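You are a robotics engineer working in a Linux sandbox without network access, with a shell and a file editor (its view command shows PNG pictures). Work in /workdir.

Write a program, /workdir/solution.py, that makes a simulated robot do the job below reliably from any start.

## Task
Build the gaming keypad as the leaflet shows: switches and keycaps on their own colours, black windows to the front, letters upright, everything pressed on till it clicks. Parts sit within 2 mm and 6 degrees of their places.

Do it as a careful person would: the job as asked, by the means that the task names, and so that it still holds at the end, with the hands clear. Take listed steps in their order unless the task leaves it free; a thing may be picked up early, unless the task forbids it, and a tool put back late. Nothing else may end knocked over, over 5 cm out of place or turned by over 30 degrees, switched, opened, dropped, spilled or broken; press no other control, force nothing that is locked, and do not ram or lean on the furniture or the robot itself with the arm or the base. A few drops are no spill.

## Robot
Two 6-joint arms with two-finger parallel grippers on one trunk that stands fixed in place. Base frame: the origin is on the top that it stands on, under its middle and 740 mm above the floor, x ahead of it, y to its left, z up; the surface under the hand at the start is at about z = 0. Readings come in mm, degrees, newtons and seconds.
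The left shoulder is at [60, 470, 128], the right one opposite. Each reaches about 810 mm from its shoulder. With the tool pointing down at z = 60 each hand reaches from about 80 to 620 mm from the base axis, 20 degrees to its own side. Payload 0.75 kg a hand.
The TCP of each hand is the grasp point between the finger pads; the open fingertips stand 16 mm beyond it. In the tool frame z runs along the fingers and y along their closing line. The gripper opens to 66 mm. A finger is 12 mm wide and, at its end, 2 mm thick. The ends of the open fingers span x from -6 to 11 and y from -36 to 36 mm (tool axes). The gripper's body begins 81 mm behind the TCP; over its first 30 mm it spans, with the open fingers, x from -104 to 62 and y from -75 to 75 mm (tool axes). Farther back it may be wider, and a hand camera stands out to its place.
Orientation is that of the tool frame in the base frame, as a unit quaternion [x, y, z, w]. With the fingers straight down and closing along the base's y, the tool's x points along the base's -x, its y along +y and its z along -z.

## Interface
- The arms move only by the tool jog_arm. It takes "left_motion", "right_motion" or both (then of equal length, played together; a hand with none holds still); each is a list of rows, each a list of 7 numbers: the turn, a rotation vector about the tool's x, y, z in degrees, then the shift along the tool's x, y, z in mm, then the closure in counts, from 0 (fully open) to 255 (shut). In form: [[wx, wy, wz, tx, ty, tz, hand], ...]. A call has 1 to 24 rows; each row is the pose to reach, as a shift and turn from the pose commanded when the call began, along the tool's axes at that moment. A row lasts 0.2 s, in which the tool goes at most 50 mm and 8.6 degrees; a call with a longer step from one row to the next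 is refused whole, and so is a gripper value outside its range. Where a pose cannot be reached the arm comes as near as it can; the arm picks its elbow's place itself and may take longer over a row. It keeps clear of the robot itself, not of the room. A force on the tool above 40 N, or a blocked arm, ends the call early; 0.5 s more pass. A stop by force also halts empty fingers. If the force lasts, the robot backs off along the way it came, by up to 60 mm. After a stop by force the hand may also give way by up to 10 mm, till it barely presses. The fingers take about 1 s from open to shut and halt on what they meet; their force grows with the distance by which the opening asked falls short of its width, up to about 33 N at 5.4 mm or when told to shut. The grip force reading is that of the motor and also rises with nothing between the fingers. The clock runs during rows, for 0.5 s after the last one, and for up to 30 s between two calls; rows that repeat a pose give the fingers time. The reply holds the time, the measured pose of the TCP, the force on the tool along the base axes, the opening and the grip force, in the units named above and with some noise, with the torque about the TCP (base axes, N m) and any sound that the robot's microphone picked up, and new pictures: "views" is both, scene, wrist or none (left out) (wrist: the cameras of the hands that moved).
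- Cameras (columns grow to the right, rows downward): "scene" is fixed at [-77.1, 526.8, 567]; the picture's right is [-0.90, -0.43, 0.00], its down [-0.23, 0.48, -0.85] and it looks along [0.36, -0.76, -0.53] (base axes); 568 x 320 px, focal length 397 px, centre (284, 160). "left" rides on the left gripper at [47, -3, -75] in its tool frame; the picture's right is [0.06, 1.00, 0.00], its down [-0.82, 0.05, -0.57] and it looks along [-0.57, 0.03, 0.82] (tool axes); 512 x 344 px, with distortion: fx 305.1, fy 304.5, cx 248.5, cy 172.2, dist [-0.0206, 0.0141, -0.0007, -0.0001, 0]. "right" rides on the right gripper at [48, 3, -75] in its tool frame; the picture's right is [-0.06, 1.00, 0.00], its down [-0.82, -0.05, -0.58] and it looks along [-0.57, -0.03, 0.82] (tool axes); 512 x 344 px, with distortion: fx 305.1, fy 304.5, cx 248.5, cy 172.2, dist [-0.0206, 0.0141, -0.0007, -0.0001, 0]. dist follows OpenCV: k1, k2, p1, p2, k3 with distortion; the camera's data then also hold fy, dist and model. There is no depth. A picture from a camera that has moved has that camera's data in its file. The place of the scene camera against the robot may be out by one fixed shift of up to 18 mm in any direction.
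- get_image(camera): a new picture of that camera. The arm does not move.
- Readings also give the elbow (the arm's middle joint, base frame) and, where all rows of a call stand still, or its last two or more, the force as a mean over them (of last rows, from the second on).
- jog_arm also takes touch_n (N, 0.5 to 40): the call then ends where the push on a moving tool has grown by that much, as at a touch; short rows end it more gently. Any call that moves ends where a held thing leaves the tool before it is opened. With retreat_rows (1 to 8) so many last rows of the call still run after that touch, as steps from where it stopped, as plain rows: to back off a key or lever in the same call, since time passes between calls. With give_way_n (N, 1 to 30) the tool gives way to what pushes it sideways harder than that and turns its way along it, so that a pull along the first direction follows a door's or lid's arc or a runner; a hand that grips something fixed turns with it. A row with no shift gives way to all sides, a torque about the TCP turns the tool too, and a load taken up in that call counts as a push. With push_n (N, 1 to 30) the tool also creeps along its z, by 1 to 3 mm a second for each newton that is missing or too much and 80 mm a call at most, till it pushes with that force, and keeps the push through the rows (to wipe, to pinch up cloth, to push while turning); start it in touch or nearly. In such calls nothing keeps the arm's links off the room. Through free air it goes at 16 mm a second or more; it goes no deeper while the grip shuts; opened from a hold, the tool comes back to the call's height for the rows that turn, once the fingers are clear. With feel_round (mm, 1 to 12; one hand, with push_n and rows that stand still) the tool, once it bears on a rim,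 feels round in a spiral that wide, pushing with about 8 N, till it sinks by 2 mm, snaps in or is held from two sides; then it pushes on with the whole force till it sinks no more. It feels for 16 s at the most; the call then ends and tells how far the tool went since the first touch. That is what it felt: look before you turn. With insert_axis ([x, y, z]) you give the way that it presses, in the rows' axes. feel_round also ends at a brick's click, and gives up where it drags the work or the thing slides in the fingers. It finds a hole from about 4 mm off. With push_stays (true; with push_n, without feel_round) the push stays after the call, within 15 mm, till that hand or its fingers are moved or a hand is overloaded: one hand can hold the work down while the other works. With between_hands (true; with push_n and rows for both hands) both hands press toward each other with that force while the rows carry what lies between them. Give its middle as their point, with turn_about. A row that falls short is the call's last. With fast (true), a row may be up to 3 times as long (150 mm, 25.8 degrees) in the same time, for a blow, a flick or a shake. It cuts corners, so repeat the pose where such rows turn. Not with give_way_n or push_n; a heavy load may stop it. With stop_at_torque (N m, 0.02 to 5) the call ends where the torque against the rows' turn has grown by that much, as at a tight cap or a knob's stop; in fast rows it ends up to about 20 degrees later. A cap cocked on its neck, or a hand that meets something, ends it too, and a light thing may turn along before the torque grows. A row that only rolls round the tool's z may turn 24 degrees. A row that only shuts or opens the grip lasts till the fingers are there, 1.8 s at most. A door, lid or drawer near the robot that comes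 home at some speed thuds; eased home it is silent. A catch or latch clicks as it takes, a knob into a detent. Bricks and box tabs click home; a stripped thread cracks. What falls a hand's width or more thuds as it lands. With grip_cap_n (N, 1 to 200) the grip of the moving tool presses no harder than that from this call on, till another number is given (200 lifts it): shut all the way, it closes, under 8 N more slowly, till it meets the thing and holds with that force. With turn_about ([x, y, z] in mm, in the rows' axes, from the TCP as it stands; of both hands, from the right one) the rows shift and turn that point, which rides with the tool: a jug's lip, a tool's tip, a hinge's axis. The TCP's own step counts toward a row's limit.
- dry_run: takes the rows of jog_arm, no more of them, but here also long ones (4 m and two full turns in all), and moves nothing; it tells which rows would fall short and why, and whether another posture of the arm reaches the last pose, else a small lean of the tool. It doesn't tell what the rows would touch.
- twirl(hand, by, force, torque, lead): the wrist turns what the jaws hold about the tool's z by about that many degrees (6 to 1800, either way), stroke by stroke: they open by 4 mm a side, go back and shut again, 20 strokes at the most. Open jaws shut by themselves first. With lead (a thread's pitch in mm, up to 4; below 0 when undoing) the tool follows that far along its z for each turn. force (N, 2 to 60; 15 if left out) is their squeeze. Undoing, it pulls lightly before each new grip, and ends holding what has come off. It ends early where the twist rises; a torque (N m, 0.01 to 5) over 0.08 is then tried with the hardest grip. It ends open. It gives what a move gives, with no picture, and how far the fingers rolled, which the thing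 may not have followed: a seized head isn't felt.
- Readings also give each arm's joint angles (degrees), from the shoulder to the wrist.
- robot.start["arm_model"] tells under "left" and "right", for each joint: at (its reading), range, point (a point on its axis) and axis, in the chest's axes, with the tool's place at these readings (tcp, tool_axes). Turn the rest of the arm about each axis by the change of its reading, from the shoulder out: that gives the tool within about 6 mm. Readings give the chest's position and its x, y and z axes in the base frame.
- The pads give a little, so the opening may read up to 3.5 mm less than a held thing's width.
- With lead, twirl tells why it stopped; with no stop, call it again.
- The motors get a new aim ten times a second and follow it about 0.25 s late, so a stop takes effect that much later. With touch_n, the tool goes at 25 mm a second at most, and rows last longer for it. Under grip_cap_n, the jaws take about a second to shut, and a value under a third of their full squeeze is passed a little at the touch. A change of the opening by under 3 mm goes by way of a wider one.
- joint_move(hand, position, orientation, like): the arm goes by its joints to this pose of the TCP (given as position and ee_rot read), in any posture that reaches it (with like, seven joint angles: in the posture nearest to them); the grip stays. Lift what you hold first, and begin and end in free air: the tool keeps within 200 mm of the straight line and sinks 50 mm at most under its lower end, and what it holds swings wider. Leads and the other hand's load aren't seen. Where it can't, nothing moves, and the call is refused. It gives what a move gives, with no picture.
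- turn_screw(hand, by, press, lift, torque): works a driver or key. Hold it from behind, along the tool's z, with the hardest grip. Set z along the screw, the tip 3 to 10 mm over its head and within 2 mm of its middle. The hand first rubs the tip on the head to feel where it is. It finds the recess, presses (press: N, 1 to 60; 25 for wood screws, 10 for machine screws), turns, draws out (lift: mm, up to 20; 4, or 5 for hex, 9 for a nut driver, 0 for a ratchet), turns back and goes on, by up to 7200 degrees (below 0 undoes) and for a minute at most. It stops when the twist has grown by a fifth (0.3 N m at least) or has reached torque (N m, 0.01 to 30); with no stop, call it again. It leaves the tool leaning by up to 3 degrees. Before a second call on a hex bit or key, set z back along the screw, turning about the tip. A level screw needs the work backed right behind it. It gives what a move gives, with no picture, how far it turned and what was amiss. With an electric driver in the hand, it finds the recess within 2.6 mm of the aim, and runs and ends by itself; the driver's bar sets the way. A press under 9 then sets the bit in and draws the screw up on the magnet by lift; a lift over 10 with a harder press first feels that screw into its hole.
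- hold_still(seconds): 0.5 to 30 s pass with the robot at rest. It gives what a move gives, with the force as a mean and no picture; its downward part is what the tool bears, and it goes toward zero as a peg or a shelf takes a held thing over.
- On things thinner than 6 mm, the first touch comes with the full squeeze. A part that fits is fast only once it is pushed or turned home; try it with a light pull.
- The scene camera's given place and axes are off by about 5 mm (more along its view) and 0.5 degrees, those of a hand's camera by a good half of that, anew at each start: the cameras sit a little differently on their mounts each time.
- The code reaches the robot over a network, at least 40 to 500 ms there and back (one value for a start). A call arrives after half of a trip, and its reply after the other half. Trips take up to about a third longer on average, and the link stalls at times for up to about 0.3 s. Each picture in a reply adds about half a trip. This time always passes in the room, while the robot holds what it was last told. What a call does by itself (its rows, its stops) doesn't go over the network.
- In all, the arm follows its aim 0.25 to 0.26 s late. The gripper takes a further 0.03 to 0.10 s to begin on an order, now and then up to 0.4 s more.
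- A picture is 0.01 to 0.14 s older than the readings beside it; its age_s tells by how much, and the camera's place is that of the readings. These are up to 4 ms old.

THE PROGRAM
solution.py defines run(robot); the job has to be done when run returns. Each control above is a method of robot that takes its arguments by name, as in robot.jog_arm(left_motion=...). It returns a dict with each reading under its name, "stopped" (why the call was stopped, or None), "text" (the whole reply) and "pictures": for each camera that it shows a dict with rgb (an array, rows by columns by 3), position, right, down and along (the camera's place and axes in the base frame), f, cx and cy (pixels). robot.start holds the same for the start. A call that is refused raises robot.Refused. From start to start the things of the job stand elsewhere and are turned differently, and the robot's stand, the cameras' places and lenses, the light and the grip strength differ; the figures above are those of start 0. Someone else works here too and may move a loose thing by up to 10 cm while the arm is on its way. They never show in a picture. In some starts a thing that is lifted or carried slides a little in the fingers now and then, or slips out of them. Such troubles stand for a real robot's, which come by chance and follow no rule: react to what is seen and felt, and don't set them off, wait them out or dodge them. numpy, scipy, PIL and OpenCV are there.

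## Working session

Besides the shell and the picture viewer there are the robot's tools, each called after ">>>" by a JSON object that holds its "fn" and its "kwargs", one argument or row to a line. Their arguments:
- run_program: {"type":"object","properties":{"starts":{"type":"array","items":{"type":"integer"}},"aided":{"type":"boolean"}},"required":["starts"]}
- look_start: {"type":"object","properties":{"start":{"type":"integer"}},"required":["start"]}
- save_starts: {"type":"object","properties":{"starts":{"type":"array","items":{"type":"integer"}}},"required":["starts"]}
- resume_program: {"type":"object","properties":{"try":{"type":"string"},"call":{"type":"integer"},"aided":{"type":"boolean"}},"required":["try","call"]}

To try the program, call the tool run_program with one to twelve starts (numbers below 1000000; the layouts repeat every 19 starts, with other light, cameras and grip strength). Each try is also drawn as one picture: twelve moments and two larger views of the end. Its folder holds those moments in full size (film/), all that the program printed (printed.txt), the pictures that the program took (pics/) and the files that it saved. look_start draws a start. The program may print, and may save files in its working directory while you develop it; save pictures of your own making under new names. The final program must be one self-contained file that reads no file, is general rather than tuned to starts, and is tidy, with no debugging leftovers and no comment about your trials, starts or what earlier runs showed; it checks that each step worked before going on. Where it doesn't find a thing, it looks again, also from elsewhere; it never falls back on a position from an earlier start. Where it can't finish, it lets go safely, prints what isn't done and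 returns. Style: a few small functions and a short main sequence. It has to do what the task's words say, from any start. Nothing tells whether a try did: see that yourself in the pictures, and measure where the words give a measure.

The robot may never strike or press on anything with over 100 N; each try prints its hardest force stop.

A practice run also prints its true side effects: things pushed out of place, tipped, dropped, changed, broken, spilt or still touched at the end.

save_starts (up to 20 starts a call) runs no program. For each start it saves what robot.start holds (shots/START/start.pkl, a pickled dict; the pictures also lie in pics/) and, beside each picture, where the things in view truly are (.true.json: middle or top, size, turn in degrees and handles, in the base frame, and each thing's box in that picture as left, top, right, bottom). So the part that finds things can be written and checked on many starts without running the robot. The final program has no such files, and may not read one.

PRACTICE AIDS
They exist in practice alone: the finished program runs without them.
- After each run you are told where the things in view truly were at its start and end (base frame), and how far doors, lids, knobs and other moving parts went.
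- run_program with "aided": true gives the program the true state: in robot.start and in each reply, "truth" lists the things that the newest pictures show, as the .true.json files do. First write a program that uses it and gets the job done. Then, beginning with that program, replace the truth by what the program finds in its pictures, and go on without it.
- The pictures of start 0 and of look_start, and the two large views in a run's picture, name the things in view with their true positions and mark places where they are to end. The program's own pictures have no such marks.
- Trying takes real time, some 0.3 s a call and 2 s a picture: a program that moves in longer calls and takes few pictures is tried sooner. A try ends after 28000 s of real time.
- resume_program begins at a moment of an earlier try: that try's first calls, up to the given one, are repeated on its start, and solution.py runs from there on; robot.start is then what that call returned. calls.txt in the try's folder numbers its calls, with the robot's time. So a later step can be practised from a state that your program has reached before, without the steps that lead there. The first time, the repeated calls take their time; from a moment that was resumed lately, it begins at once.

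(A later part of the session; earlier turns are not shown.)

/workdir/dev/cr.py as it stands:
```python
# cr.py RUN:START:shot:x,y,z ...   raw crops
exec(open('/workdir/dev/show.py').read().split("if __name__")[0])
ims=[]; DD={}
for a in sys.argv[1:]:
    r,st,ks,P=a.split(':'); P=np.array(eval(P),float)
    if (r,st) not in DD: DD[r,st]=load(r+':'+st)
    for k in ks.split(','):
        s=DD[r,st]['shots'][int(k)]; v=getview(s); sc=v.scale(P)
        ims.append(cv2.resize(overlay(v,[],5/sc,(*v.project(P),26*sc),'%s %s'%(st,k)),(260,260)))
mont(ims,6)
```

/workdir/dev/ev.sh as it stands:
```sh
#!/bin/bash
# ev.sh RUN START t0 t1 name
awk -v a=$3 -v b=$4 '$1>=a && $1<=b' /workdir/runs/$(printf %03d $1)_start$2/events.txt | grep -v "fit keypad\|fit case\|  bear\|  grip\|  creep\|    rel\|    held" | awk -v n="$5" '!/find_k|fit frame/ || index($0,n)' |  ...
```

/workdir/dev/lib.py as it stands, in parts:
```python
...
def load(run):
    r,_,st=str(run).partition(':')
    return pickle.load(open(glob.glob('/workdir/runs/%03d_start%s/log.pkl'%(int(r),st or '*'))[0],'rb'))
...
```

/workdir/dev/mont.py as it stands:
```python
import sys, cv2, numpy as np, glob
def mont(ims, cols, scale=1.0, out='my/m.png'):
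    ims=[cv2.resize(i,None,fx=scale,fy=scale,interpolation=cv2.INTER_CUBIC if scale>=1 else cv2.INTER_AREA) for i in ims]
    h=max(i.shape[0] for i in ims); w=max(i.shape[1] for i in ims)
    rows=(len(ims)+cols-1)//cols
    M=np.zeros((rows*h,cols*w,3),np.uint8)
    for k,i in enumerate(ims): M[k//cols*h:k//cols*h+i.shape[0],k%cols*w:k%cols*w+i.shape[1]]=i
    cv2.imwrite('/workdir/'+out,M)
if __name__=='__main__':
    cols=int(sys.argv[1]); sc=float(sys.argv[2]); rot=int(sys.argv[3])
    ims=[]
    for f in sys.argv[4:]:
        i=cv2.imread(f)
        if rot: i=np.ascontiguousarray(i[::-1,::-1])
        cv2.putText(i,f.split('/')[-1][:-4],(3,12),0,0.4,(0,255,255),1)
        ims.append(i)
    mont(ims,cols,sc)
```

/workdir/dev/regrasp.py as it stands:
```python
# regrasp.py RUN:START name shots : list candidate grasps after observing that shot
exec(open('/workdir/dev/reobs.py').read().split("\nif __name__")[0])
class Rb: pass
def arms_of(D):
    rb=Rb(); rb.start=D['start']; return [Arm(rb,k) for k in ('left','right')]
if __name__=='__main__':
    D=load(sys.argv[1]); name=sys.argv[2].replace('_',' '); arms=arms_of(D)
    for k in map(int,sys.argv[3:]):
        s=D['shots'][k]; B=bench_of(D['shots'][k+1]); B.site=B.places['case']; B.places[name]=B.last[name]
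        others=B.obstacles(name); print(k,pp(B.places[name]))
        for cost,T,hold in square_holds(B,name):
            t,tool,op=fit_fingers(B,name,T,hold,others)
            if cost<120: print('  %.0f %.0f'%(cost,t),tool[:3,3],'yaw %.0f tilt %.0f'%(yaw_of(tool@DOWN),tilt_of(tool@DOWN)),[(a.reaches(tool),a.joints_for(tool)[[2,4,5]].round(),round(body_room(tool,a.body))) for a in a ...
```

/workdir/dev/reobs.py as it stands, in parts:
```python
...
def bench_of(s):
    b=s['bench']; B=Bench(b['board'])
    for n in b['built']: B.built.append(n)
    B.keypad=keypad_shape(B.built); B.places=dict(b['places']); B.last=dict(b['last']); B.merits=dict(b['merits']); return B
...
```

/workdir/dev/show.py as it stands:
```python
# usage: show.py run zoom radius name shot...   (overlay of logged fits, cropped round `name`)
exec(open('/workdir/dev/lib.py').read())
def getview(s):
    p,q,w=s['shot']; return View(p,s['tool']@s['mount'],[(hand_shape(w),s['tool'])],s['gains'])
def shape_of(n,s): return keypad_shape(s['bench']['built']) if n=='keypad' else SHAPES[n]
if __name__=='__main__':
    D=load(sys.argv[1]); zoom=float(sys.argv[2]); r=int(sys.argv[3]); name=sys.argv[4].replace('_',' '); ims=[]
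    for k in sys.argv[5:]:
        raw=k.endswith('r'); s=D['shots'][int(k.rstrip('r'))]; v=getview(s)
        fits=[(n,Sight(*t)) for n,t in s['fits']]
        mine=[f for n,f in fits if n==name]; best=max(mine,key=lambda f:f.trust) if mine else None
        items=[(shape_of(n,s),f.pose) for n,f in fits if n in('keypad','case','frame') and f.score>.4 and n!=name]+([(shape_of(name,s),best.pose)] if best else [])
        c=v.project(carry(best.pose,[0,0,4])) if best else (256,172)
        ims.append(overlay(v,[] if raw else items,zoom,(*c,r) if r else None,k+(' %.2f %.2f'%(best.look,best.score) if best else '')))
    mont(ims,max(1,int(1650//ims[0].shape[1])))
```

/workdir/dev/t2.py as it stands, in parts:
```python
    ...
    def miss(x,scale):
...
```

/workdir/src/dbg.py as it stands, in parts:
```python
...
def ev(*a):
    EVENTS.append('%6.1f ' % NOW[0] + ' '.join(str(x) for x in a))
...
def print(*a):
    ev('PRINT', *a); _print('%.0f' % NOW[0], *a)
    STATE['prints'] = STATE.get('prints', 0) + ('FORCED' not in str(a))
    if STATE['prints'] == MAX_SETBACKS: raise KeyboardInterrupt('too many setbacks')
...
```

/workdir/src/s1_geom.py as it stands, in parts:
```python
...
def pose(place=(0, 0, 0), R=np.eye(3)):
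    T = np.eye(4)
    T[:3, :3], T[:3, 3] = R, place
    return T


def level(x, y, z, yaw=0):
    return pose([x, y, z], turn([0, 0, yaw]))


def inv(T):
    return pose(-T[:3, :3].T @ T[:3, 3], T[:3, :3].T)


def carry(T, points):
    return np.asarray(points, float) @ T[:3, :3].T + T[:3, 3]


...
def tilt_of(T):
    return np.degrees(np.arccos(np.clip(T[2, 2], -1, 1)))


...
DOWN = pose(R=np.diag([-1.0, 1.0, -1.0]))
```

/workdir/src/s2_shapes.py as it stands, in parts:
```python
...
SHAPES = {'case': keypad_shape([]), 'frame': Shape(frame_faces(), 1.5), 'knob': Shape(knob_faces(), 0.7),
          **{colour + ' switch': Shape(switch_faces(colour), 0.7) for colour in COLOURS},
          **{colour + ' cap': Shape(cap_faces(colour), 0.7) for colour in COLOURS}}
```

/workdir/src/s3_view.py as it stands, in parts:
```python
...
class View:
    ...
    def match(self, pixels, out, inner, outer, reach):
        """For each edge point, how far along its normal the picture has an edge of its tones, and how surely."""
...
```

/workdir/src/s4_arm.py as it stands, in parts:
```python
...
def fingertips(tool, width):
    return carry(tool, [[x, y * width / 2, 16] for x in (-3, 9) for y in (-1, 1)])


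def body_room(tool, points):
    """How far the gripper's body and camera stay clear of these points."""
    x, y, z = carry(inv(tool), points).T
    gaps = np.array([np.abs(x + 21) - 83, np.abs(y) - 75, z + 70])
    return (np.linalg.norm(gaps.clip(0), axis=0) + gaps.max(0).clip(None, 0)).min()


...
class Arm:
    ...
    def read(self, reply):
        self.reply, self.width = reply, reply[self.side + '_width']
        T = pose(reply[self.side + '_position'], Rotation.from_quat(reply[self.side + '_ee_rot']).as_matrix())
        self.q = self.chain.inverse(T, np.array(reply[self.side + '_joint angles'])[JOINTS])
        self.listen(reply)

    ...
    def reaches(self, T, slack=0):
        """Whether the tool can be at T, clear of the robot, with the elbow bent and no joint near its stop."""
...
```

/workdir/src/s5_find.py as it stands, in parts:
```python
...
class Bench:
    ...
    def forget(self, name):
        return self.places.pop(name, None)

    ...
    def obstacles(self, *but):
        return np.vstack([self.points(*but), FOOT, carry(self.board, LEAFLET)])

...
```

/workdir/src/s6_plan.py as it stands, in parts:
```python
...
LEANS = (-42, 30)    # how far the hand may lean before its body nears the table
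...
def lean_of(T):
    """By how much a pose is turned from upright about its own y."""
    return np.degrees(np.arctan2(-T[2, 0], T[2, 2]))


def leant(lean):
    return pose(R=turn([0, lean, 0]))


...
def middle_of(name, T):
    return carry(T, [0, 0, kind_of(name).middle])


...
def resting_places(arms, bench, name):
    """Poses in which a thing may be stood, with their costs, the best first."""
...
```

```bash
cd /workdir; cat > /tmp/t.py <<'EOF'
import sys
exec(open('/workdir/dev/regrasp.py').read().rsplit("\nif __name__",1)[0])
D=load('26:190'); arms=arms_of(D)
for k in (125,129):
    s=D['shots'][k]; B=bench_of(s); arm=arms[0]; arm.load='knob'; arm.held=inv(s['tool'])@s['fits'][-1][1][0]; arm.width=18.5; B.forget('knob')
    others=B.obstacles('knob'); corners=SHAPES['knob'].corners; from collections import Counter; C=Counter()
    for c,T in islice(resting_places(arms,B,'knob'),1500):
        hand = T @ inv(arm.held) @ DOWN
        yaw, lean = np.degrees(np.arctan2(-hand[0, 1], hand[1, 1])), np.clip(lean_of(hand), *LEANS)
        tool = level(0, 0, 0, yaw) @ leant(lean) @ DOWN
        lowest = np.vstack([carry(tool @ arm.held, corners), fingertips(tool, arm.width)])[:, 2].min()
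        shift = T[:3, 3] - middle_of('knob', tool @ arm.held)
        tool = pose([*shift[:2], carry(T, corners)[:, 2].min() - lowest]) @ tool
        P=tool@arm.held
        t2 = level(*P[:3, 3], np.degrees(np.arctan2(-P[1, 2], -P[0, 2]))) @ leant(LEANS[0]) @ pose([0, 0, 16]) @ DOWN
        C[(round(yaw),round(lean),round(tilt_of(P)),arm.reaches(tool), bool(body_room(tool, others) > 10), any(a.reaches(t2,-6) for a in arms),any(a.reaches(t2) for a in arms), bool(body_room(t2,others)>10))]+=1
    for kk,v in sorted(C.items()): print(k,kk,v)
print(arms[0].chain.range)
EOF
python3 /tmp/t.py; python3 dev/cr.py 26:183:53,54:-43,52,5 26:183:56:-80,90,5 26:184:98:-88,65,5 26:184:98:-86,-50,5  26:190:126:-68,-72,5
```

```text
125 (-90, -42, 44, False, False, False, False, True) 13
125 (-90, -42, 44, False, False, False, True, True) 63
125 (-90, -42, 44, False, False, True, True, True) 154
125 (-90, -42, 44, False, True, False, False, False) 91
125 (-90, -42, 44, False, True, False, False, True) 50
125 (-90, -42, 44, False, True, False, True, True) 10
125 (-90, -42, 44, False, True, True, True, False) 1
125 (-90, -42, 44, False, True, True, True, True) 1
125 (-90, -42, 44, True, False, False, True, True) 10
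125 (-90, -42, 44, True, True, False, False, False) 13
125 (-90, -42, 44, True, True, False, True, False) 6
125 (0, -42, 44, False, False, True, True, False) 176
125 (0, -42, 44, False, False, True, True, True) 10
125 (0, -42, 44, False, True, True, True, False) 47
125 (0, -42, 44, False, True, True, True, True) 6
125 (90, -42, 44, False, False, False, False, True) 93
125 (90, -42, 44, False, False, False, True, True) 13
125 (90, -42, 44, False, False, True, True, False) 9
125 (90, -42, 44, False, True, False, False, False) 164
125 (90, -42, 44, False, True, False, False, True) 88
125 (90, -42, 44, False, True, False, True, False) 26
125 (90, -42, 44, False, True, False, True, True) 12
125 (90, -42, 44, False, True, True, True, False) 116
125 (90, -42, 44, False, True, True, True, True) 26
125 (180, -42, 44, False, False, False, False, False) 25
125 (180, -42, 44, False, False, False, True, False) 3
125 (180, -42, 44, False, False, True, True, False) 5
125 (180, -42, 44, False, False, True, True, True) 49
125 (180, -42, 44, False, True, True, True, True) 61
125 (180, -42, 44, True, False, False, False, False) 133
125 (180, -42, 44, True, True, False, False, False) 26
129 (-90, 30, 44, False, False, False, False, True) 3
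129 (-90, 30, 44, False, True, False, False, False) 163
129 (-90, 30, 44, False, True, False, False, True) 57
129 (-90, 30, 44, False, True, False, True, False) 34
129 (-90, 30, 44, False, True, False, True, True) 1
129 (-90, 30, 44, False, True, True, True, False) 62
129 (-90, 30, 44, True, False, False, False, True) 54
129 (-90, 30, 44, True, False, False, True, True) 25
129 (-90, 30, 44, True, True, False, False, True) 12
129 (0, 30, 44, False, False, False, False, False) 6
129 (0, 30, 44, False, False, False, True, False) 1
129 (0, 30, 44, False, False, True, True, False) 1
129 (0, 30, 44, False, False, True, True, True) 10
129 (0, 30, 44, False, True, False, False, False) 13
129 (0, 30, 44, False, True, False, True, False) 3
129 (0, 30, 44, False, True, True, True, False) 3
129 (0, 30, 44, False, True, True, True, True) 42
129 (0, 30, 44, True, False, False, False, False) 49
129 (0, 30, 44, True, True, False, False, False) 111
129 (90, 30, 44, False, False, False, False, True) 49
129 (90, 30, 44, False, False, False, True, True) 51
129 (90, 30, 44, False, False, True, True, False) 9
129 (90, 30, 44, False, False, True, True, True) 218
129 (90, 30, 44, False, True, False, False, False) 4
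129 (90, 30, 44, False, True, False, False, True) 19
129 (90, 30, 44, True, False, False, False, True) 7
129 (90, 30, 44, True, False, False, True, True) 26
129 (90, 30, 44, True, True, False, False, False) 111
129 (90, 30, 44, True, True, False, False, True) 43
129 (90, 30, 44, True, True, False, True, True) 10
129 (180, 30, 44, False, False, True, True, False) 190
129 (180, 30, 44, False, False, True, True, True) 8
129 (180, 30, 44, False, True, True, True, False) 57
129 (180, 30, 44, False, True, True, True, True) 48
[[-175.  175.]
 [-104.   70.]
 [   2.  178.]
 [-175.  175.]
 [-105.  126.]
 [-175.  175.]]
```

View /workdir/my/m.png

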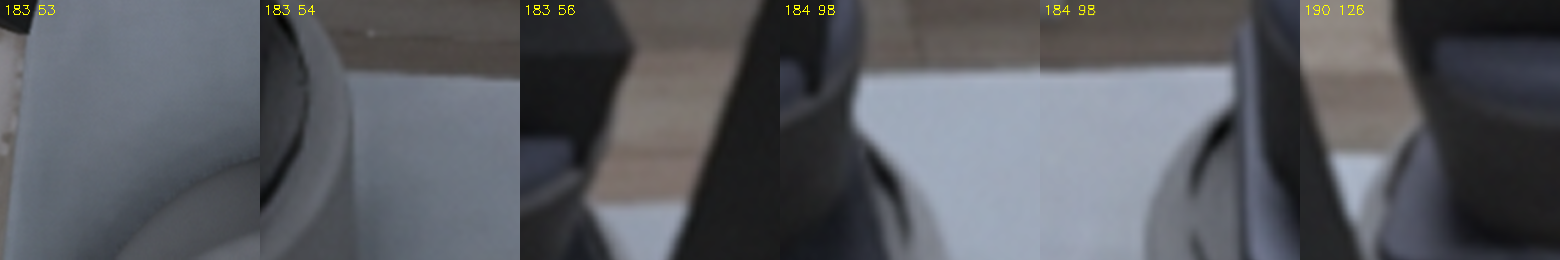

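```bash
cd /workdir; dev/ev.sh 26 189 255 335 "yellow switch"; echo; dev/ev.sh 26 189 925 1030 "red cap" | cut -c1-100; echo;  dev/ev.sh 26 194 1540 1625 "green cap" | cut -c1-100
```

```text
 261.1 #25 left [116.8 47.5 43.8 y-92.1 t0.3] w 14.0
 261.1 fit red switch [117.0 50.5 25.8 y-91.5 t0.3] 0.67/197 [ 0. 0. 0. 0. -0. -0.5]
 265.2 #26 left [117.6 48.3 42.1 y-91.1 t0.0] w 14.0
 265.2 fit red switch [117.7 51.3 24.1 y-90.9 t0.2] 0.70/197 [-0. 0. 0. 0. -0. -0.4]
 268.5 ! left None snap
 272.9 #27 left [117.1 50.2 62.3 y-90.9 t0.5] w 24.9
 272.9 confirm red switch 0.80/214 yellow switch 0.14/245
 272.9 ===== yellow switch
 272.9 grasp yellow switch left [268.0 280.2 28.4 y-92.2 t0.0] cost 6 open 33
 278.9 #28 left [266.0 280.2 61.2 y-92.4 t1.1] w 65.4
 278.9 find_key yellow switch [266.3 283.0 12.8 y-91.0 t1.5] 1.03 0.72
 278.9 find_key yellow switch [266.3 283.0 12.7 y-91.1 t1.7] 1.03 0.73
 278.9 find_key yellow switch [266.3 283.1 13.0 y-91.0 t1.4] 1.02 0.71
 278.9 find_key yellow switch [266.3 283.0 12.8 y-91.0 t1.8] 1.03 0.72
 278.9 grasp yellow switch left [266.3 280.0 31.3 y-91.1 t0.0] cost -59 open 33
 290.8 felt True floor 6.0 calls 4 tips 7.4 [-1.1, -0.1, 12.0]
 290.8 #29 left [266.3 278.9 23.6 y-90.0 t1.0] w 33.7
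 290.8 fit yellow switch [266.4 282.8 12.1 y-91.1 t0.0] 0.66/246 [ 0.1 -0.1 0. 0. -0. 0. ]
 298.1 best_spin yellow switch [266.5 283.1 12.5 y-90.9 t2.4] 0.92 0.75
 302.3 PRINT yellow switch: the fingers closed to 0.1 mm and do not hold the yellow switch
 309.7 #30 left [206.2 285.9 150.1 y0.1 t0.1] w 66.0
 309.7 find_key yellow switch [253.3 319.3 10.5 y-90.2 t2.7] 1.18 0.78
 309.7 grasp yellow switch left [253.3 322.3 29.1 y89.8 t0.0] cost 11 open 33
 317.5 #31 left [252.3 319.1 59.8 y89.9 t0.7] w 66.0
 317.5 find_key yellow switch [252.3 319.2 11.0 y-90.6 t1.5] 1.08 0.77
 317.5 find_key yellow switch [252.3 319.2 11.2 y-90.6 t2.3] 1.07 0.75
 317.5 find_key yellow switch [252.3 319.1 11.2 y-90.7 t2.0] 1.06 0.75
 317.5 find_key yellow switch [252.3 319.1 11.3 y-90.7 t2.3] 1.07 0.75
 317.5 grasp yellow switch left [252.3 322.2 29.6 y89.4 t0.0] cost -59 open 33
 329.7 felt True floor 6.0 calls 5 tips 7.1 [-1.3, 0.4, 11.5]
 329.7 #32 left [253.0 320.5 23.2 y90.2 t1.1] w 32.8
 329.7 fit yellow switch [252.4 319.0 11.8 y-90.4 t0.0] 0.69/250 [ 0.1 -0.2 -0. 0. 0. 0.2]

 925.6 drop at [125.1 32.7 62.3 y-124.7 t20.2]
 926.8 PRINT red cap: FORCED DROP
 931.6 #93 left [184.1 32.5 148.6 y-179.9 t0.3] w 65.9
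 931.6 find_key red cap [175.4 42.9 5.1 y-129.6 t3.7] 0.69 0.64
 931.6 find_key red cap [181.3 39.0 12.4 y-118.6 t100.6] 0.68 0.63
 931.6 find_key red cap [179.0 44.8 13.3 y113.1 t124.8] 0.84 0.83
 931.6 find_key red cap [177.0 42.5 13.4 y-179.3 t174.6] 0.90 0.89
 931.6 grasp red cap left [169.9 48.6 20.3 y141.2 t30.1] cost 181 open 36
 943.3 #94 left [159.3 60.2 48.0 y141.6 t30.3] w 65.9
 943.3 find_key red cap [172.9 44.9 13.5 y125.9 t124.1] 0.70 0.63
 943.3 find_key red cap [175.4 42.4 11.4 y-92.0 t178.0] 0.95 0.83
 943.3 find_key red cap [175.4 42.4 11.7 y165.0 t178.7] 0.95 0.83
 943.3 find_key red cap [173.0 44.8 12.9 y126.0 t124.9] 0.69 0.62
 943.3 find_key red cap [175.4 42.4 11.4 y-177.4 t178.0] 0.95 0.82
 943.3 find_key red cap [175.4 42.4 11.5 y-71.6 t178.0] 0.95 0.81
 943.3 grasp red cap left [180.3 38.3 21.1 y141.4 t42.0] cost 189 open 36
 960.7 #95 left [197.2 21.6 46.0 y141.0 t41.6] w 65.9
 960.7 find_key red cap [176.5 41.5 1.9 y149.8 t4.5] 0.74 0.44
 960.7 find_key red cap [175.4 42.5 9.0 y-38.6 t125.9] 0.73 0.48
 960.7 find_key red cap [176.7 41.7 10.5 y139.3 t179.2] 0.94 0.80
 960.7 find_key red cap [176.7 41.7 10.5 y76.0 t179.3] 0.94 0.80
 960.7 find_key red cap [176.5 41.5 1.9 y149.9 t4.4] 0.75 0.45
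 960.7 find_key red cap [175.5 42.4 8.9 y52.2 t124.8] 0.73 0.48
 960.7 find_key red cap [176.7 41.7 10.5 y-110.6 t179.4] 0.94 0.81
 960.7 find_key red cap [176.8 41.7 10.5 y-126.2 t179.4] 0.94 0.80
 960.7 grasp red cap left [181.7 37.7 19.6 y141.2 t42.0] cost 137 open 36
 980.3 #96 left [184.0 34.6 24.6 y141.1 t41.0] w 35.8
 980.3 fit red cap [176.9 41.6 10.5 y174.5 t179.9] 0.75/136 [ 0.2 -0.1 0. 0.5 0.2 -0.3]
 999.4 PRINT red cap: the fingers closed to 0.0 mm and do not hold the red cap
1011.7 #97 left [111.7 47.2 130.6 y-1.1 t2.7] w 66.2
1011.7 find_key red cap [170.7 60.7 -1.1 y-33.1 t3.8] 0.87 0.58
1011.7 find_key red cap [162.8 61.7 10.6 y94.0 t107.2] 1.04 0.77
1011.7 find_key red cap [163.0 61.6 10.7 y8.3 t108.8] 1.04 0.81
1011.7 find_key red cap [168.1 60.5 8.3 y-10.4 t176.7] 1.16 0.83
1011.7 grasp red cap left [169.0 59.8 17.5 y147.0 t17.0] cost 175 open 36
1024.9 #98 left [169.9 61.5 37.9 y147.2 t18.7] w 66.2
1024.9 find_key red cap [173.7 55.8 10.7 y-125.4 t90.1] 0.72 0.53
1024.9 find_key red cap [172.8 56.3 9.8 y-33.3 t92.6] 0.72 0.51
1024.9 find_key red cap [170.5 57.8 11.2 y-127.3 t126.9] 0.72 0.56
1024.9 find_key red cap [167.6 59.8 11.3 y-67.3 t179.3] 0.97 0.79
1024.9 find_key red cap [167.6 59.8 11.3 y115.3 t179.3] 0.97 0.79
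1024.9 find_key red cap [174.3 55.4 11.4 y53.0 t88.6] 0.72 0.52
1024.9 find_key red cap [173.4 56.3 10.2 y-113.1 t90.9] 0.68 0.47
1024.9 find_key red cap [167.6 59.8 11.3 y-70.8 t179.2] 0.97 0.80
1024.9 find_key red cap [167.5 59.8 11.2 y105.4 t179.2] 0.97 0.79
1024.9 grasp red cap left [168.9 59.1 20.8 y147.4 t20.0] cost 130 open 36

1541.1 drop at [172.1 -67.2 49.3 y-70.7 t6.9]
1542.2 PRINT green cap: FORCED DROP
1548.0 #149 right [111.5 -67.9 150.0 y-0.3 t0.3] w 65.9
1548.0 find_key green cap [175.8 -70.2 1.1 y-65.0 t0.7] 1.26 0.92
1548.0 find_key green cap [170.0 -71.0 10.2 y178.9 t113.4] 0.67 0.84
1548.0 grasp green cap right [174.5 -67.5 18.5 y115.0 t0.0] cost 22 open 30
1558.2 #150 right [174.7 -67.6 50.5 y115.3 t0.4] w 65.9
1558.2 find_key green cap [175.0 -69.5 0.9 y-65.2 t1.5] 1.26 0.87
1558.2 find_key green cap [175.0 -69.5 1.0 y-65.2 t1.5] 1.26 0.86
1558.2 find_key green cap [175.0 -69.5 1.1 y-65.2 t1.6] 1.26 0.88
1558.2 find_key green cap [175.0 -69.5 0.9 y-65.2 t1.5] 1.26 0.86
1558.2 grasp green cap right [173.8 -66.8 18.5 y114.8 t0.0] cost -58 open 36
1576.3 #151 right [172.9 -66.2 22.4 y115.0 t0.3] w 34.9
1576.3 fit green cap [174.9 -68.9 0.1 y-64.7 t0.4] 0.80/186 [-0.1 0.6 -1. 0.3 0.3 0.5]
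1590.1 ! right stopped in row 20 (right hand): the force on the tool passed its limit at 43 N (the r
1590.1 PRINT green cap: stopped in row 20 (right hand): the force on the tool passed its limit at 43
1592.2 grasp green cap right [173.8 -66.8 18.5 y114.8 t0.0] cost -9 open 36
1593.9 #152 right [175.6 -69.8 29.0 y114.5 t1.3] w 66.0
1593.9 find_key green cap [175.0 -69.3 0.7 y-65.1 t1.2] 1.23 0.81
1593.9 find_key green cap [175.0 -69.3 0.6 y-65.0 t1.1] 1.23 0.80
1593.9 find_key green cap [175.0 -69.2 0.6 y-65.5 t1.2] 1.22 0.78
1593.9 find_key green cap [175.0 -69.3 0.7 y-65.1 t1.3] 1.23 0.81
1593.9 grasp green cap right [173.8 -66.6 18.1 y114.9 t0.0] cost -104 open 36
1605.8 ! right stopped in row 20 (right hand): the force on the tool passed its limit at 44 N (the r
1605.8 PRINT green cap: stopped in row 20 (right hand): the force on the tool passed its limit at 44
1607.4 grasp green cap left [176.3 -72.0 18.1 y-65.1 t0.0] cost -56 open 36
1615.3 #153 left [176.5 -71.3 44.2 y-64.9 t0.8] w 66.0
1615.3 find_key green cap [173.3 -71.9 1.3 y-66.0 t0.7] 1.22 0.82
1615.3 find_key green cap [173.3 -71.9 1.3 y-66.0 t0.6] 1.22 0.82
1615.3 find_key green cap [173.3 -71.9 1.2 y-65.8 t0.8] 1.22 0.82
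1615.3 find_key green cap [173.3 -71.9 1.2 y-65.9 t0.7] 1.23 0.84
1615.3 grasp green cap left [174.5 -74.7 18.6 y-65.9 t0.0] cost -138 open 36
```

```bash
cd /workdir; dev/ev.sh 26 188 1297 1560 "blue cap" | cut -c1-100
```

```text
1297.9 drop at [115.9 -48.3 47.2 y-104.5 t10.1]
1298.8 PRINT blue cap: FORCED DROP
1306.0 #134 right [173.1 -47.8 148.4 y-180.0 t0.1] w 65.9
1312.9 #135 right [174.6 -49.5 148.9 y179.9 t0.3] w 65.9
1321.4 #136 right [115.4 -109.2 149.7 y89.7 t0.4] w 65.9
1321.4 find_key blue cap [134.3 -39.9 12.2 y-53.3 t120.6] 0.76 0.37
1321.4 find_key blue cap [136.8 -38.8 14.7 y102.5 t175.6] 0.87 0.41
1321.4 find_key blue cap [136.1 -39.8 16.8 y26.4 t61.1] 0.75 0.36
1321.4 find_key blue cap [136.2 -38.8 13.8 y108.9 t156.2] 0.86 0.46
1321.4 grasp blue cap right [144.9 -39.1 28.6 y0.0 t25.0] cost 889 open 31
1333.2 #137 right [159.2 -38.1 58.0 y0.1 t25.1] w 65.9
1333.2 find_key blue cap [135.7 -46.0 24.0 y-94.1 t145.6] 0.78 0.42
1333.2 find_key blue cap [135.0 -46.5 26.7 y-77.4 t174.3] 0.97 0.75
1333.2 find_key blue cap [133.6 -45.5 23.0 y47.3 t143.1] 0.75 0.39
1333.2 find_key blue cap [135.1 -46.5 27.2 y134.9 t173.9] 0.98 0.79
1333.2 grasp blue cap right [133.8 -42.3 35.1 y116.2 t7.1] cost 352 open 25
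1346.4 #138 right [136.0 -39.1 66.3 y116.0 t7.0] w 65.9
1346.4 find_key blue cap [134.9 -47.3 28.5 y14.5 t171.5] 1.02 0.64
1346.4 find_key blue cap [135.1 -47.7 24.4 y16.2 t137.6] 0.84 0.40
1346.4 find_key blue cap [134.9 -47.3 28.7 y172.4 t171.2] 1.00 0.60
1346.4 grasp blue cap right [136.3 -48.0 37.0 y-153.4 t18.9] cost 271 open 25
1360.1 #139 right [146.7 -47.7 67.9 y-153.5 t18.8] w 65.9
1360.1 PRINT blue cap: the blue cap is not where it was seen
1367.0 #140 right [194.5 -47.8 150.0 y-179.7 t0.4] w 65.9
1367.0 find_key blue cap [129.3 -45.3 10.3 y-154.1 t5.1] 0.79 0.38
1367.0 find_key blue cap [130.8 -43.5 13.6 y130.9 t116.0] 0.77 0.42
1367.0 find_key blue cap [134.9 -45.0 21.6 y-88.9 t125.8] 0.84 0.56
1367.0 find_key blue cap [130.5 -45.5 19.7 y95.1 t175.4] 0.92 0.60
1367.0 find_key blue cap [129.5 -45.5 17.8 y-154.5 t57.6] 0.70 0.47
1367.0 find_key blue cap [129.5 -44.2 17.7 y14.2 t162.7] 0.85 0.55
1367.0 find_key blue cap [135.9 -46.5 29.6 y133.8 t175.4] 0.94 0.75
1367.0 grasp blue cap right [142.1 -44.2 36.5 y-154.4 t42.1] cost 212 open 30
1376.3 #141 right [162.7 -36.3 61.1 y-154.1 t42.0] w 65.9
1376.3 PRINT blue cap: the blue cap is not where it was seen
1384.8 #142 right [195.6 -46.8 150.2 y-179.9 t0.5] w 65.9
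1384.8 find_key blue cap [128.1 -45.4 7.5 y-152.9 t6.1] 0.76 0.36
1384.8 find_key blue cap [132.9 -44.7 18.6 y22.0 t126.9] 0.79 0.44
1384.8 find_key blue cap [130.6 -45.7 19.8 y-22.3 t174.6] 0.90 0.60
1384.8 find_key blue cap [128.9 -44.7 13.5 y-156.3 t32.4] 0.78 0.39
1384.8 find_key blue cap [129.4 -44.4 17.2 y-174.3 t163.0] 0.83 0.54
1384.8 find_key blue cap [136.1 -46.7 30.1 y136.8 t175.0] 0.92 0.73
1392.4 #143 right [195.1 -47.0 150.7 y-179.9 t0.3] w 65.9
1392.4 find_key blue cap [128.6 -45.4 9.2 y-63.0 t3.9] 0.76 0.34
1392.4 find_key blue cap [130.5 -43.8 13.1 y38.1 t116.5] 0.75 0.38
1392.4 find_key blue cap [130.5 -47.7 15.4 y44.3 t130.1] 0.81 0.46
1392.4 find_key blue cap [130.2 -45.6 18.9 y-114.4 t175.1] 0.89 0.54
1392.4 find_key blue cap [128.8 -45.5 16.5 y-155.8 t57.4] 0.70 0.43
1392.4 find_key blue cap [129.7 -44.5 17.9 y-168.4 t164.8] 0.84 0.53
1392.4 find_key blue cap [135.9 -46.7 29.8 y119.3 t174.7] 0.93 0.73
1400.6 #144 right [136.0 -107.2 149.4 y89.7 t0.2] w 65.9
1400.6 find_key blue cap [133.2 -40.9 14.4 y119.7 t131.9] 0.79 0.40
1400.6 find_key blue cap [135.6 -40.4 17.4 y-45.2 t171.6] 0.90 0.49
1400.6 find_key blue cap [135.8 -39.2 15.4 y21.5 t62.2] 0.74 0.38
1400.6 find_key blue cap [135.9 -38.4 13.8 y-168.1 t163.3] 0.89 0.49
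1400.6 find_key blue cap [134.3 -48.3 31.0 y-138.5 t178.7] 0.96 0.65
1400.6 find_key blue cap [136.2 -45.0 19.0 y178.4 t122.2] 0.81 0.43
1400.6 find_key blue cap [135.6 -40.9 18.1 y-44.5 t170.7] 0.90 0.49
1400.6 find_key blue cap [135.6 -39.8 16.3 y112.5 t61.2] 0.74 0.40
1400.6 find_key blue cap [135.8 -39.4 15.5 y93.0 t161.1] 0.87 0.48
1400.6 find_key blue cap [134.3 -48.3 31.0 y-138.5 t178.7] 0.96 0.65
1411.5 #145 right [258.2 -65.3 149.8 y-179.9 t0.4] w 65.9
1411.5 find_key blue cap [123.0 -43.8 5.5 y-153.1 t5.3] 0.72 0.29
1411.5 find_key blue cap [127.2 -43.5 12.9 y-63.6 t123.9] 0.70 0.38
1411.5 find_key blue cap [127.0 -44.5 16.9 y41.2 t175.3] 0.87 0.43
1411.5 find_key blue cap [123.7 -42.5 6.6 y8.1 t28.2] 0.74 0.35
1411.5 find_key blue cap [134.0 -46.6 19.0 y-63.1 t102.1] 0.77 0.51
1411.5 find_key blue cap [137.5 -47.2 29.9 y-36.0 t174.3] 0.87 0.62
1416.7 #146 right [130.8 -66.5 149.9 y-179.9 t0.2] w 65.9
1416.7 find_key blue cap [133.9 -46.9 17.7 y-140.9 t132.1] 0.85 0.37
1416.7 find_key blue cap [132.8 -45.1 15.8 y-63.7 t175.9] 0.80 0.37
1416.7 find_key blue cap [130.1 -44.6 14.7 y29.6 t44.4] 0.83 0.34
1416.7 find_key blue cap [132.3 -43.2 18.3 y-138.0 t161.5] 0.87 0.45
1416.7 find_key blue cap [135.3 -46.7 32.1 y155.4 t174.8] 1.00 0.62
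1416.7 find_key blue cap [133.9 -46.8 17.6 y128.1 t132.6] 0.85 0.38
1416.7 find_key blue cap [132.7 -45.0 14.7 y108.1 t175.4] 0.80 0.39
1416.7 find_key blue cap [130.1 -44.6 14.8 y119.6 t45.0] 0.84 0.34
1416.7 find_key blue cap [132.3 -43.3 18.5 y-50.0 t161.6] 0.87 0.44
1416.7 find_key blue cap [135.4 -46.8 32.8 y-139.0 t175.0] 1.01 0.65
1416.7 grasp blue cap right [141.4 -44.4 39.0 y-152.9 t42.2] cost 145 open 25
1424.6 #147 right [162.8 -36.2 63.5 y-152.7 t42.1] w 65.9
1424.6 PRINT blue cap: the blue cap is not where it was seen
1434.3 #148 right [195.5 -46.4 148.4 y-180.0 t0.1] w 65.9
1434.3 find_key blue cap [133.8 -45.3 19.8 y-154.5 t2.2] 0.79 0.46
1434.3 find_key blue cap [134.1 -47.0 28.1 y30.2 t67.3] 0.66 0.36
1434.3 find_key blue cap [139.4 -44.8 28.7 y-3.0 t114.5] 0.87 0.67
1434.3 find_key blue cap [138.6 -45.0 28.2 y-92.5 t121.3] 0.86 0.65
1434.3 find_key blue cap [135.8 -46.5 29.6 y-141.0 t175.9] 0.93 0.75
1434.3 find_key blue cap [135.9 -45.0 22.7 y113.6 t11.6] 0.79 0.49
1434.3 find_key blue cap [135.8 -46.8 30.6 y-26.2 t170.4] 0.91 0.73
1434.3 find_key blue cap [136.5 -46.6 31.1 y95.3 t176.0] 0.91 0.72
1441.5 #149 right [194.5 -47.1 150.9 y180.0 t0.1] w 65.9
1441.5 find_key blue cap [133.6 -45.6 19.5 y-64.7 t0.3] 0.79 0.49
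1441.5 find_key blue cap [133.9 -47.1 27.9 y30.2 t67.8] 0.68 0.39
1441.5 find_key blue cap [139.4 -44.9 28.7 y-94.2 t114.1] 0.88 0.69
1441.5 find_key blue cap [138.4 -45.2 28.0 y-93.9 t121.8] 0.88 0.68
1441.5 find_key blue cap [135.6 -46.6 29.3 y137.0 t175.8] 0.94 0.73
1441.5 find_key blue cap [135.9 -45.1 22.6 y23.1 t12.1] 0.78 0.48
1441.5 find_key blue cap [135.1 -46.6 28.6 y50.3 t172.4] 0.95 0.73
1441.5 find_key blue cap [136.4 -46.6 31.0 y28.6 t176.4] 0.91 0.70
1450.8 #150 right [134.8 -107.7 149.7 y89.8 t0.2] w 65.9
1450.8 find_key blue cap [136.2 -32.0 -1.1 y116.3 t3.4] 0.71 0.32
1450.8 find_key blue cap [132.9 -40.6 14.0 y-149.9 t129.4] 0.77 0.40
1450.8 find_key blue cap [135.5 -39.9 17.0 y-77.5 t170.9] 0.88 0.47
1450.8 find_key blue cap [135.7 -39.4 15.9 y111.3 t62.3] 0.72 0.38
1450.8 find_key blue cap [135.8 -38.1 13.7 y9.6 t163.1] 0.86 0.47
1450.8 find_key blue cap [134.2 -49.2 32.7 y-85.9 t178.4] 0.93 0.63
1450.8 find_key blue cap [135.8 -38.2 5.2 y117.7 t5.3] 0.74 0.30
1450.8 find_key blue cap [136.8 -40.4 11.3 y174.9 t102.7] 0.77 0.51
1450.8 find_key blue cap [136.2 -44.8 19.1 y179.0 t122.8] 0.81 0.42
1450.8 find_key blue cap [135.7 -40.4 17.6 y42.3 t169.7] 0.89 0.49
1450.8 find_key blue cap [135.9 -39.1 15.5 y20.4 t62.6] 0.73 0.36
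1450.8 find_key blue cap [136.3 -40.3 17.4 y-154.1 t162.9] 0.85 0.45
1450.8 find_key blue cap [134.2 -49.2 32.7 y-85.9 t178.4] 0.93 0.63
1461.8 #151 right [259.3 -64.9 150.6 y180.0 t0.3] w 65.9
1466.0 #152 right [130.0 -65.0 150.0 y-179.8 t0.3] w 65.9
1466.0 find_key blue cap [134.2 -47.3 20.4 y-53.6 t132.9] 0.86 0.37
1466.0 find_key blue cap [130.7 -44.4 14.8 y117.3 t39.2] 0.82 0.30
1466.0 find_key blue cap [134.0 -46.6 20.9 y-143.3 t141.7] 0.90 0.39
1466.0 find_key blue cap [135.3 -46.7 32.4 y-138.7 t173.5] 1.01 0.61
1466.0 find_key blue cap [134.3 -47.4 20.8 y-141.6 t133.0] 0.89 0.40
1466.0 find_key blue cap [132.4 -45.0 12.3 y108.0 t176.9] 0.75 0.35
1466.0 find_key blue cap [130.9 -44.4 15.3 y117.0 t38.9] 0.83 0.30
1466.0 find_key blue cap [134.0 -46.7 21.0 y-53.1 t141.5] 0.91 0.40
1466.0 find_key blue cap [135.3 -46.8 32.5 y37.2 t173.5] 1.01 0.61
1466.0 grasp blue cap right [136.7 -46.9 40.9 y-154.0 t17.7] cost 133 open 25
1473.1 #153 right [147.3 -43.7 71.4 y-154.3 t17.6] w 65.9
1473.1 PRINT blue cap: the blue cap is not where it was seen
1480.9 #154 right [194.8 -46.0 149.6 y-179.8 t0.1] w 65.9
1480.9 find_key blue cap [134.1 -45.6 19.6 y-154.4 t1.6] 0.78 0.47
1480.9 find_key blue cap [134.2 -47.0 27.5 y30.7 t67.3] 0.68 0.41
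1480.9 find_key blue cap [139.8 -44.9 28.6 y-179.8 t114.7] 0.89 0.74
1480.9 find_key blue cap [138.9 -45.1 27.8 y88.2 t121.0] 0.89 0.73
1480.9 find_key blue cap [136.2 -46.5 29.1 y-2.6 t175.8] 0.93 0.74
1480.9 find_key blue cap [136.4 -45.1 22.6 y113.7 t12.3] 0.78 0.51
1480.9 find_key blue cap [136.0 -46.9 30.2 y-108.8 t169.3] 0.91 0.73
1480.9 find_key blue cap [136.7 -46.7 30.7 y-152.4 t175.4] 0.93 0.75
1486.1 #155 right [194.5 -46.0 150.6 y-179.9 t0.3] w 65.9
1486.1 find_key blue cap [133.8 -45.4 19.5 y115.1 t0.8] 0.79 0.50
1486.1 find_key blue cap [134.1 -46.9 28.0 y29.6 t68.0] 0.68 0.40
1486.1 find_key blue cap [139.5 -44.7 28.5 y88.0 t114.4] 0.89 0.72
1486.1 find_key blue cap [138.5 -45.0 27.8 y-91.8 t121.4] 0.89 0.69
1486.1 find_key blue cap [135.8 -46.4 29.1 y-23.7 t176.1] 0.93 0.74
1486.1 find_key blue cap [136.2 -45.0 22.6 y-157.1 t12.6] 0.79 0.51
1486.1 find_key blue cap [135.7 -46.7 30.3 y-114.9 t168.7] 0.92 0.74
1486.1 find_key blue cap [136.3 -46.5 30.7 y-0.1 t174.3] 0.93 0.75
1496.5 #156 right [135.5 -107.7 149.3 y89.9 t0.2] w 65.9
1496.5 find_key blue cap [136.2 -31.9 -0.9 y116.8 t4.2] 0.71 0.31
1496.5 find_key blue cap [136.4 -43.8 17.3 y92.5 t123.7] 0.81 0.41
1496.5 find_key blue cap [135.4 -38.9 15.7 y-153.2 t173.1] 0.87 0.42
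1496.5 find_key blue cap [135.8 -39.2 15.5 y21.3 t61.9] 0.75 0.38
1496.5 find_key blue cap [133.4 -40.7 15.6 y-159.0 t127.5] 0.88 0.55
1496.5 find_key blue cap [134.3 -49.2 32.5 y6.3 t177.8] 0.94 0.63
1496.5 find_key blue cap [133.1 -40.5 13.6 y-58.7 t129.0] 0.78 0.42
1496.5 find_key blue cap [135.7 -40.4 17.4 y-146.3 t170.8] 0.91 0.51
1496.5 find_key blue cap [135.8 -39.5 16.1 y111.5 t61.5] 0.74 0.37
1496.5 find_key blue cap [134.7 -44.7 20.2 y105.2 t136.0] 0.83 0.50
1496.5 find_key blue cap [134.3 -49.2 32.5 y6.3 t177.8] 0.94 0.63
1506.7 #157 right [257.9 -64.5 149.8 y180.0 t0.6] w 65.9
1506.7 find_key blue cap [133.2 -45.7 18.2 y25.7 t4.4] 0.70 0.42
1506.7 find_key blue cap [135.7 -46.4 27.8 y-1.6 t177.9] 0.86 0.58
1506.7 find_key blue cap [134.7 -47.0 20.5 y-149.7 t16.1] 0.71 0.43
1506.7 find_key blue cap [137.4 -47.1 30.1 y-68.2 t173.9] 0.84 0.61
1506.7 find_key blue cap [138.6 -47.3 31.5 y-131.6 t174.3] 0.83 0.60
1512.3 #158 right [131.4 -64.9 147.4 y179.6 t0.2] w 65.9
1512.3 find_key blue cap [133.9 -47.0 16.7 y-140.5 t130.9] 0.82 0.36
1512.3 find_key blue cap [132.1 -44.6 10.4 y-31.3 t179.5] 0.72 0.41
1512.3 find_key blue cap [130.4 -44.5 15.6 y28.6 t43.2] 0.84 0.34
1512.3 find_key blue cap [134.7 -45.5 22.1 y32.2 t137.2] 0.93 0.44
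1512.3 find_key blue cap [135.5 -46.8 33.0 y-120.9 t175.9] 1.01 0.64
1512.3 find_key blue cap [133.9 -46.9 16.9 y-51.2 t131.6] 0.84 0.39
1512.3 find_key blue cap [132.1 -44.6 10.8 y91.3 t179.3] 0.72 0.42
1512.3 find_key blue cap [131.8 -46.2 13.8 y32.3 t26.8] 0.83 0.33
1512.3 find_key blue cap [134.7 -45.6 22.2 y30.0 t137.5] 0.93 0.43
1512.3 find_key blue cap [135.5 -46.8 33.2 y45.0 t176.6] 1.01 0.64
1512.3 grasp blue cap right [141.5 -44.3 39.9 y-152.9 t42.1] cost 106 open 25
1520.1 #159 right [163.1 -35.0 64.2 y-152.9 t42.0] w 65.9
1520.1 PRINT blue cap: the blue cap is not where it was seen
1528.7 #160 right [195.0 -47.5 149.9 y-179.8 t0.3] w 65.9
1528.7 find_key blue cap [133.3 -45.4 19.9 y-154.5 t1.2] 0.77 0.47
1528.7 find_key blue cap [133.5 -47.0 27.9 y30.7 t67.8] 0.68 0.39
1528.7 find_key blue cap [139.0 -44.8 28.8 y2.5 t114.5] 0.88 0.70
1528.7 find_key blue cap [138.1 -45.0 28.1 y-4.7 t121.4] 0.89 0.72
1528.7 find_key blue cap [135.5 -46.5 29.6 y168.4 t175.6] 0.93 0.72
1528.7 find_key blue cap [135.5 -45.0 22.7 y23.3 t11.5] 0.78 0.48
1528.7 find_key blue cap [135.4 -46.8 30.6 y171.0 t169.9] 0.92 0.74
1528.7 find_key blue cap [136.4 -46.5 31.5 y60.0 t176.7] 0.92 0.73
1534.0 #161 right [195.7 -48.7 149.9 y-179.8 t0.3] w 65.9
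1534.0 find_key blue cap [133.8 -45.7 19.4 y-154.7 t1.2] 0.76 0.45
1534.0 find_key blue cap [134.1 -47.3 27.5 y30.1 t67.3] 0.67 0.37
1534.0 find_key blue cap [139.6 -45.1 28.5 y87.0 t114.1] 0.85 0.64
1534.0 find_key blue cap [138.6 -45.4 27.8 y-91.8 t122.7] 0.85 0.62
1534.0 find_key blue cap [135.8 -46.9 29.1 y48.6 t175.0] 0.93 0.72
1534.0 find_key blue cap [136.3 -45.3 22.6 y113.0 t13.0] 0.78 0.47
1534.0 find_key blue cap [135.8 -47.2 30.4 y-108.6 t168.0] 0.91 0.73
1534.0 find_key blue cap [136.8 -46.9 31.1 y16.4 t175.6] 0.90 0.70
1543.8 #162 right [135.6 -107.3 149.2 y89.7 t0.1] w 65.9
1543.8 find_key blue cap [135.6 -32.3 -0.5 y117.5 t1.6] 0.72 0.30
1543.8 find_key blue cap [136.2 -43.8 17.6 y179.8 t123.3] 0.80 0.42
1543.8 find_key blue cap [135.5 -39.8 16.9 y134.5 t170.3] 0.89 0.47
1543.8 find_key blue cap [135.6 -38.6 15.0 y111.0 t62.2] 0.74 0.37
1543.8 find_key blue cap [136.1 -39.6 16.6 y28.7 t162.9] 0.88 0.51
1543.8 find_key blue cap [134.1 -48.8 32.5 y41.4 t178.8] 0.93 0.62
1543.8 find_key blue cap [136.1 -44.8 19.0 y86.7 t122.0] 0.80 0.44
1543.8 find_key blue cap [135.5 -40.3 17.9 y47.6 t169.6] 0.90 0.51
1543.8 find_key blue cap [135.5 -38.9 15.5 y21.6 t61.6] 0.75 0.38
1543.8 find_key blue cap [134.2 -45.2 21.7 y-167.1 t137.0] 0.83 0.49
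1543.8 find_key blue cap [134.1 -48.8 32.5 y41.4 t178.8] 0.93 0.62
1554.5 #163 right [258.4 -64.6 149.7 y-179.9 t0.4] w 65.9
1559.1 #164 right [131.1 -65.9 150.2 y-180.0 t0.3] w 65.9
1559.1 find_key blue cap [134.0 -47.0 17.0 y-140.9 t132.2] 0.85 0.40
1559.1 find_key blue cap [132.1 -43.5 13.9 y51.0 t174.9] 0.76 0.33
1559.1 find_key blue cap [131.0 -44.3 15.3 y25.9 t39.1] 0.84 0.32
1559.1 find_key blue cap [132.4 -43.3 17.9 y-155.0 t161.2] 0.87 0.42
1559.1 find_key blue cap [135.6 -46.9 32.8 y-67.5 t176.3] 0.99 0.60
1559.1 find_key blue cap [134.0 -47.0 17.4 y37.8 t132.1] 0.85 0.39
1559.1 find_key blue cap [132.6 -44.9 12.7 y-94.9 t176.0] 0.78 0.35
1559.1 find_key blue cap [132.9 -45.7 11.9 y-66.5 t21.2] 0.84 0.30
1559.1 find_key blue cap [134.8 -45.9 21.8 y-69.5 t138.1] 0.94 0.43
1559.1 find_key blue cap [135.6 -46.9 32.9 y-167.4 t176.3] 0.99 0.60
1559.1 grasp blue cap right [137.2 -51.2 40.5 y-64.8 t8.4] cost 154 open 25
```

```bash
cd /workdir; cat > dev/ev.sh <<'EOF'
#!/bin/bash
# ev.sh RUN START t0 t1 name : only the best sight of each picture
awk -v a=$3 -v b=$4 '$1>=a && $1<=b' /workdir/runs/$(printf %03d $1)_start$2/events.txt | grep -v "fit keypad\|fit case\|  bear\|  grip\|  creep\|    rel\|    held" | awk -v n="$5" '!/find_k|fit frame/ || index($0,n)' | awk '/find_k/{t=$(NF-2); if(t>bt){bt=t;bl=$0}; next} {if(bl!="")print bl; bl="";bt=0; print} END{if(bl!="")print bl}' | cut -c1-125 | sed 's/  */ /g; s/ call [0-9]*//; s/trust //; s/score //; s/\([0-9]\)\.[0-9]\([] ]\)/\1\2/g; s/find_key //; s/ w 6[56]$//'
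EOF
python3 dev/cr.py 26:188:136,138,139,141,147,153:135,-47,25 26:189:95,96,97:176,42,5 26:194:150,151,152:175,-69,5; grep -A3 "#139\|#141" runs/026_start188/events.txt | cut -c1-120
```

```text
1360.1 #139 call 610 right [146.7 -47.7 67.9 y-153.5 t18.8] w 65.9
1360.1     fit keypad [112.0 -34.3 16.4 y-94.8 t0.3] 0.40/1160 
1360.1     find_knob knob [173.2 -128.3 7.8 y2.3 t1.7] trust 1.32 score 0.84
1360.1 PRINT blue cap: the blue cap is not where it was seen
--
1376.3 #141 call 616 right [162.7 -36.3 61.1 y-154.1 t42.0] w 65.9
1376.3     fit keypad [112.3 -34.9 16.1 y-94.8 t0.3] 0.33/1140 
1376.3     find_knob knob [176.9 -122.7 10.0 y2.8 t1.6] trust 0.88 score 0.67
1376.3 PRINT blue cap: the blue cap is not where it was seen
```

View /workdir/my/m.png

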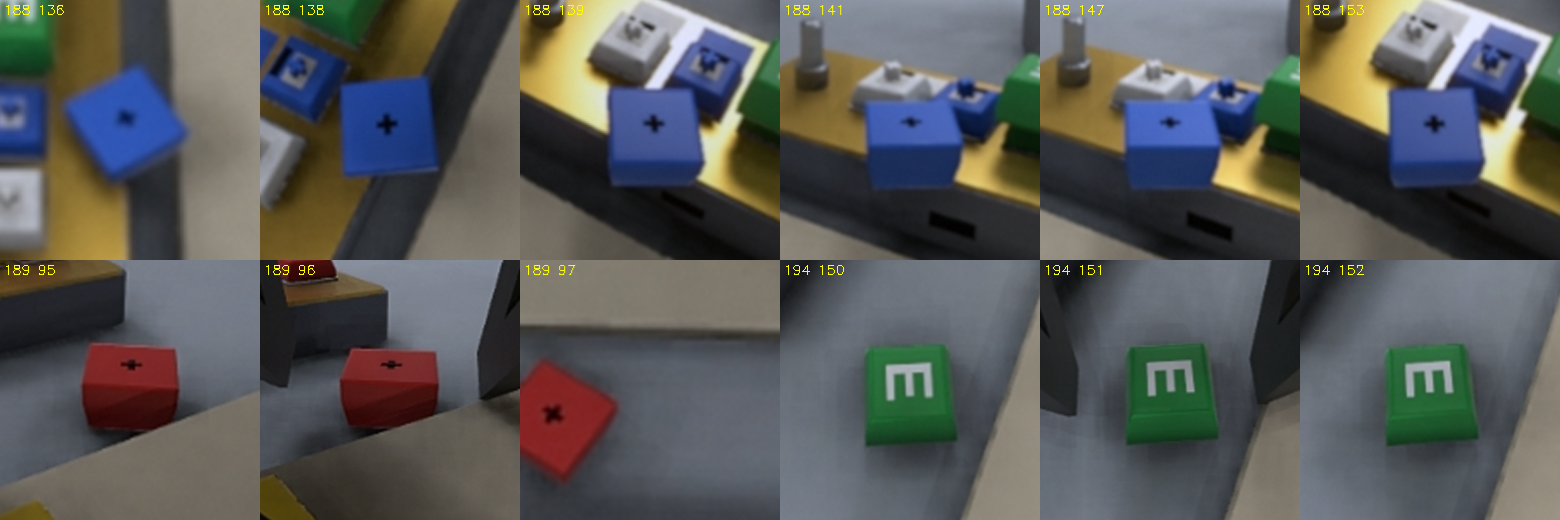

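```bash
cd /workdir; cat > /tmp/t.py <<'EOF'
exec(open('/workdir/dev/lib.py').read())
import re
F=[]
for d in sorted(glob.glob('runs/026_start*')+glob.glob('runs/024_start*')):
    D=pickle.load(open(d+'/log.pkl','rb')); L=D['log']; byt={round(l['r']['t'],1):l for l in L}
    for l in open(d+'/events.txt'):
        m=re.match(r'\s*([\d.]+)\s+creep \[(.*)\] calls (\d+)',l)
        if m and float(m.group(1)) in byt:
            e=byt[float(m.group(1))]; f=e['r'][e['side']+'_wrist_force']; miss=[float(x) for x in m.group(2).split()]
            F.append((f[2],np.linalg.norm(f),miss[2],int(m.group(3)),d[5:],float(m.group(1))))
A=np.array([f[:4] for f in F]); print(len(A),np.percentile(A[:,0],[0,1,10,50,90,97,99,100]),np.percentile(A[:,1],[50,90,97,99]))
for f in sorted(F,key=lambda f:-f[1])[:22]: print('%.1f %.1f miss %.1f calls %d %s %.0f'%f)
EOF
python3 /tmp/t.py
```

```text
831 [-1.9  -1.    0.4   1.1   1.8   2.31 12.98 34.7 ] [ 1.51  2.38  4.42 13.99]
34.7 35.2 miss -3.7 calls 4 026_start189 1581
22.9 28.5 miss -1.6 calls 4 026_start189 1486
25.9 26.7 miss -2.7 calls 4 026_start189 1560
25.4 26.6 miss -3.9 calls 4 026_start194 1576
23.6 24.6 miss -4.2 calls 4 026_start194 1655
21.2 22.9 miss 1.2 calls 4 026_start189 1644
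19.5 21.0 miss -4.3 calls 4 026_start194 1635
15.2 20.5 miss -5.6 calls 4 026_start189 995
12.7 14.0 miss -4.4 calls 4 024_start178 844
9.6 14.0 miss -6.2 calls 4 026_start189 980
13.1 13.5 miss -2.7 calls 4 024_start178 776
10.6 11.2 miss 2.3 calls 3 026_start189 1050
9.8 10.5 miss 1.8 calls 4 026_start189 1064
8.6 9.7 miss -1.8 calls 4 024_start178 699
8.9 9.5 miss -1.7 calls 2 024_start181 770
8.6 8.7 miss 0.7 calls 2 024_start177 357
1.2 8.2 miss 0.2 calls 1 026_start194 726
7.8 8.1 miss -0.1 calls 2 024_start178 828
-1.9 6.8 miss 2.5 calls 3 024_start175 209
6.2 6.4 miss 0.6 calls 2 024_start178 905
-1.0 6.4 miss 0.6 calls 2 026_start191 643
-0.5 5.6 miss -0.2 calls 1 024_start175 213
```

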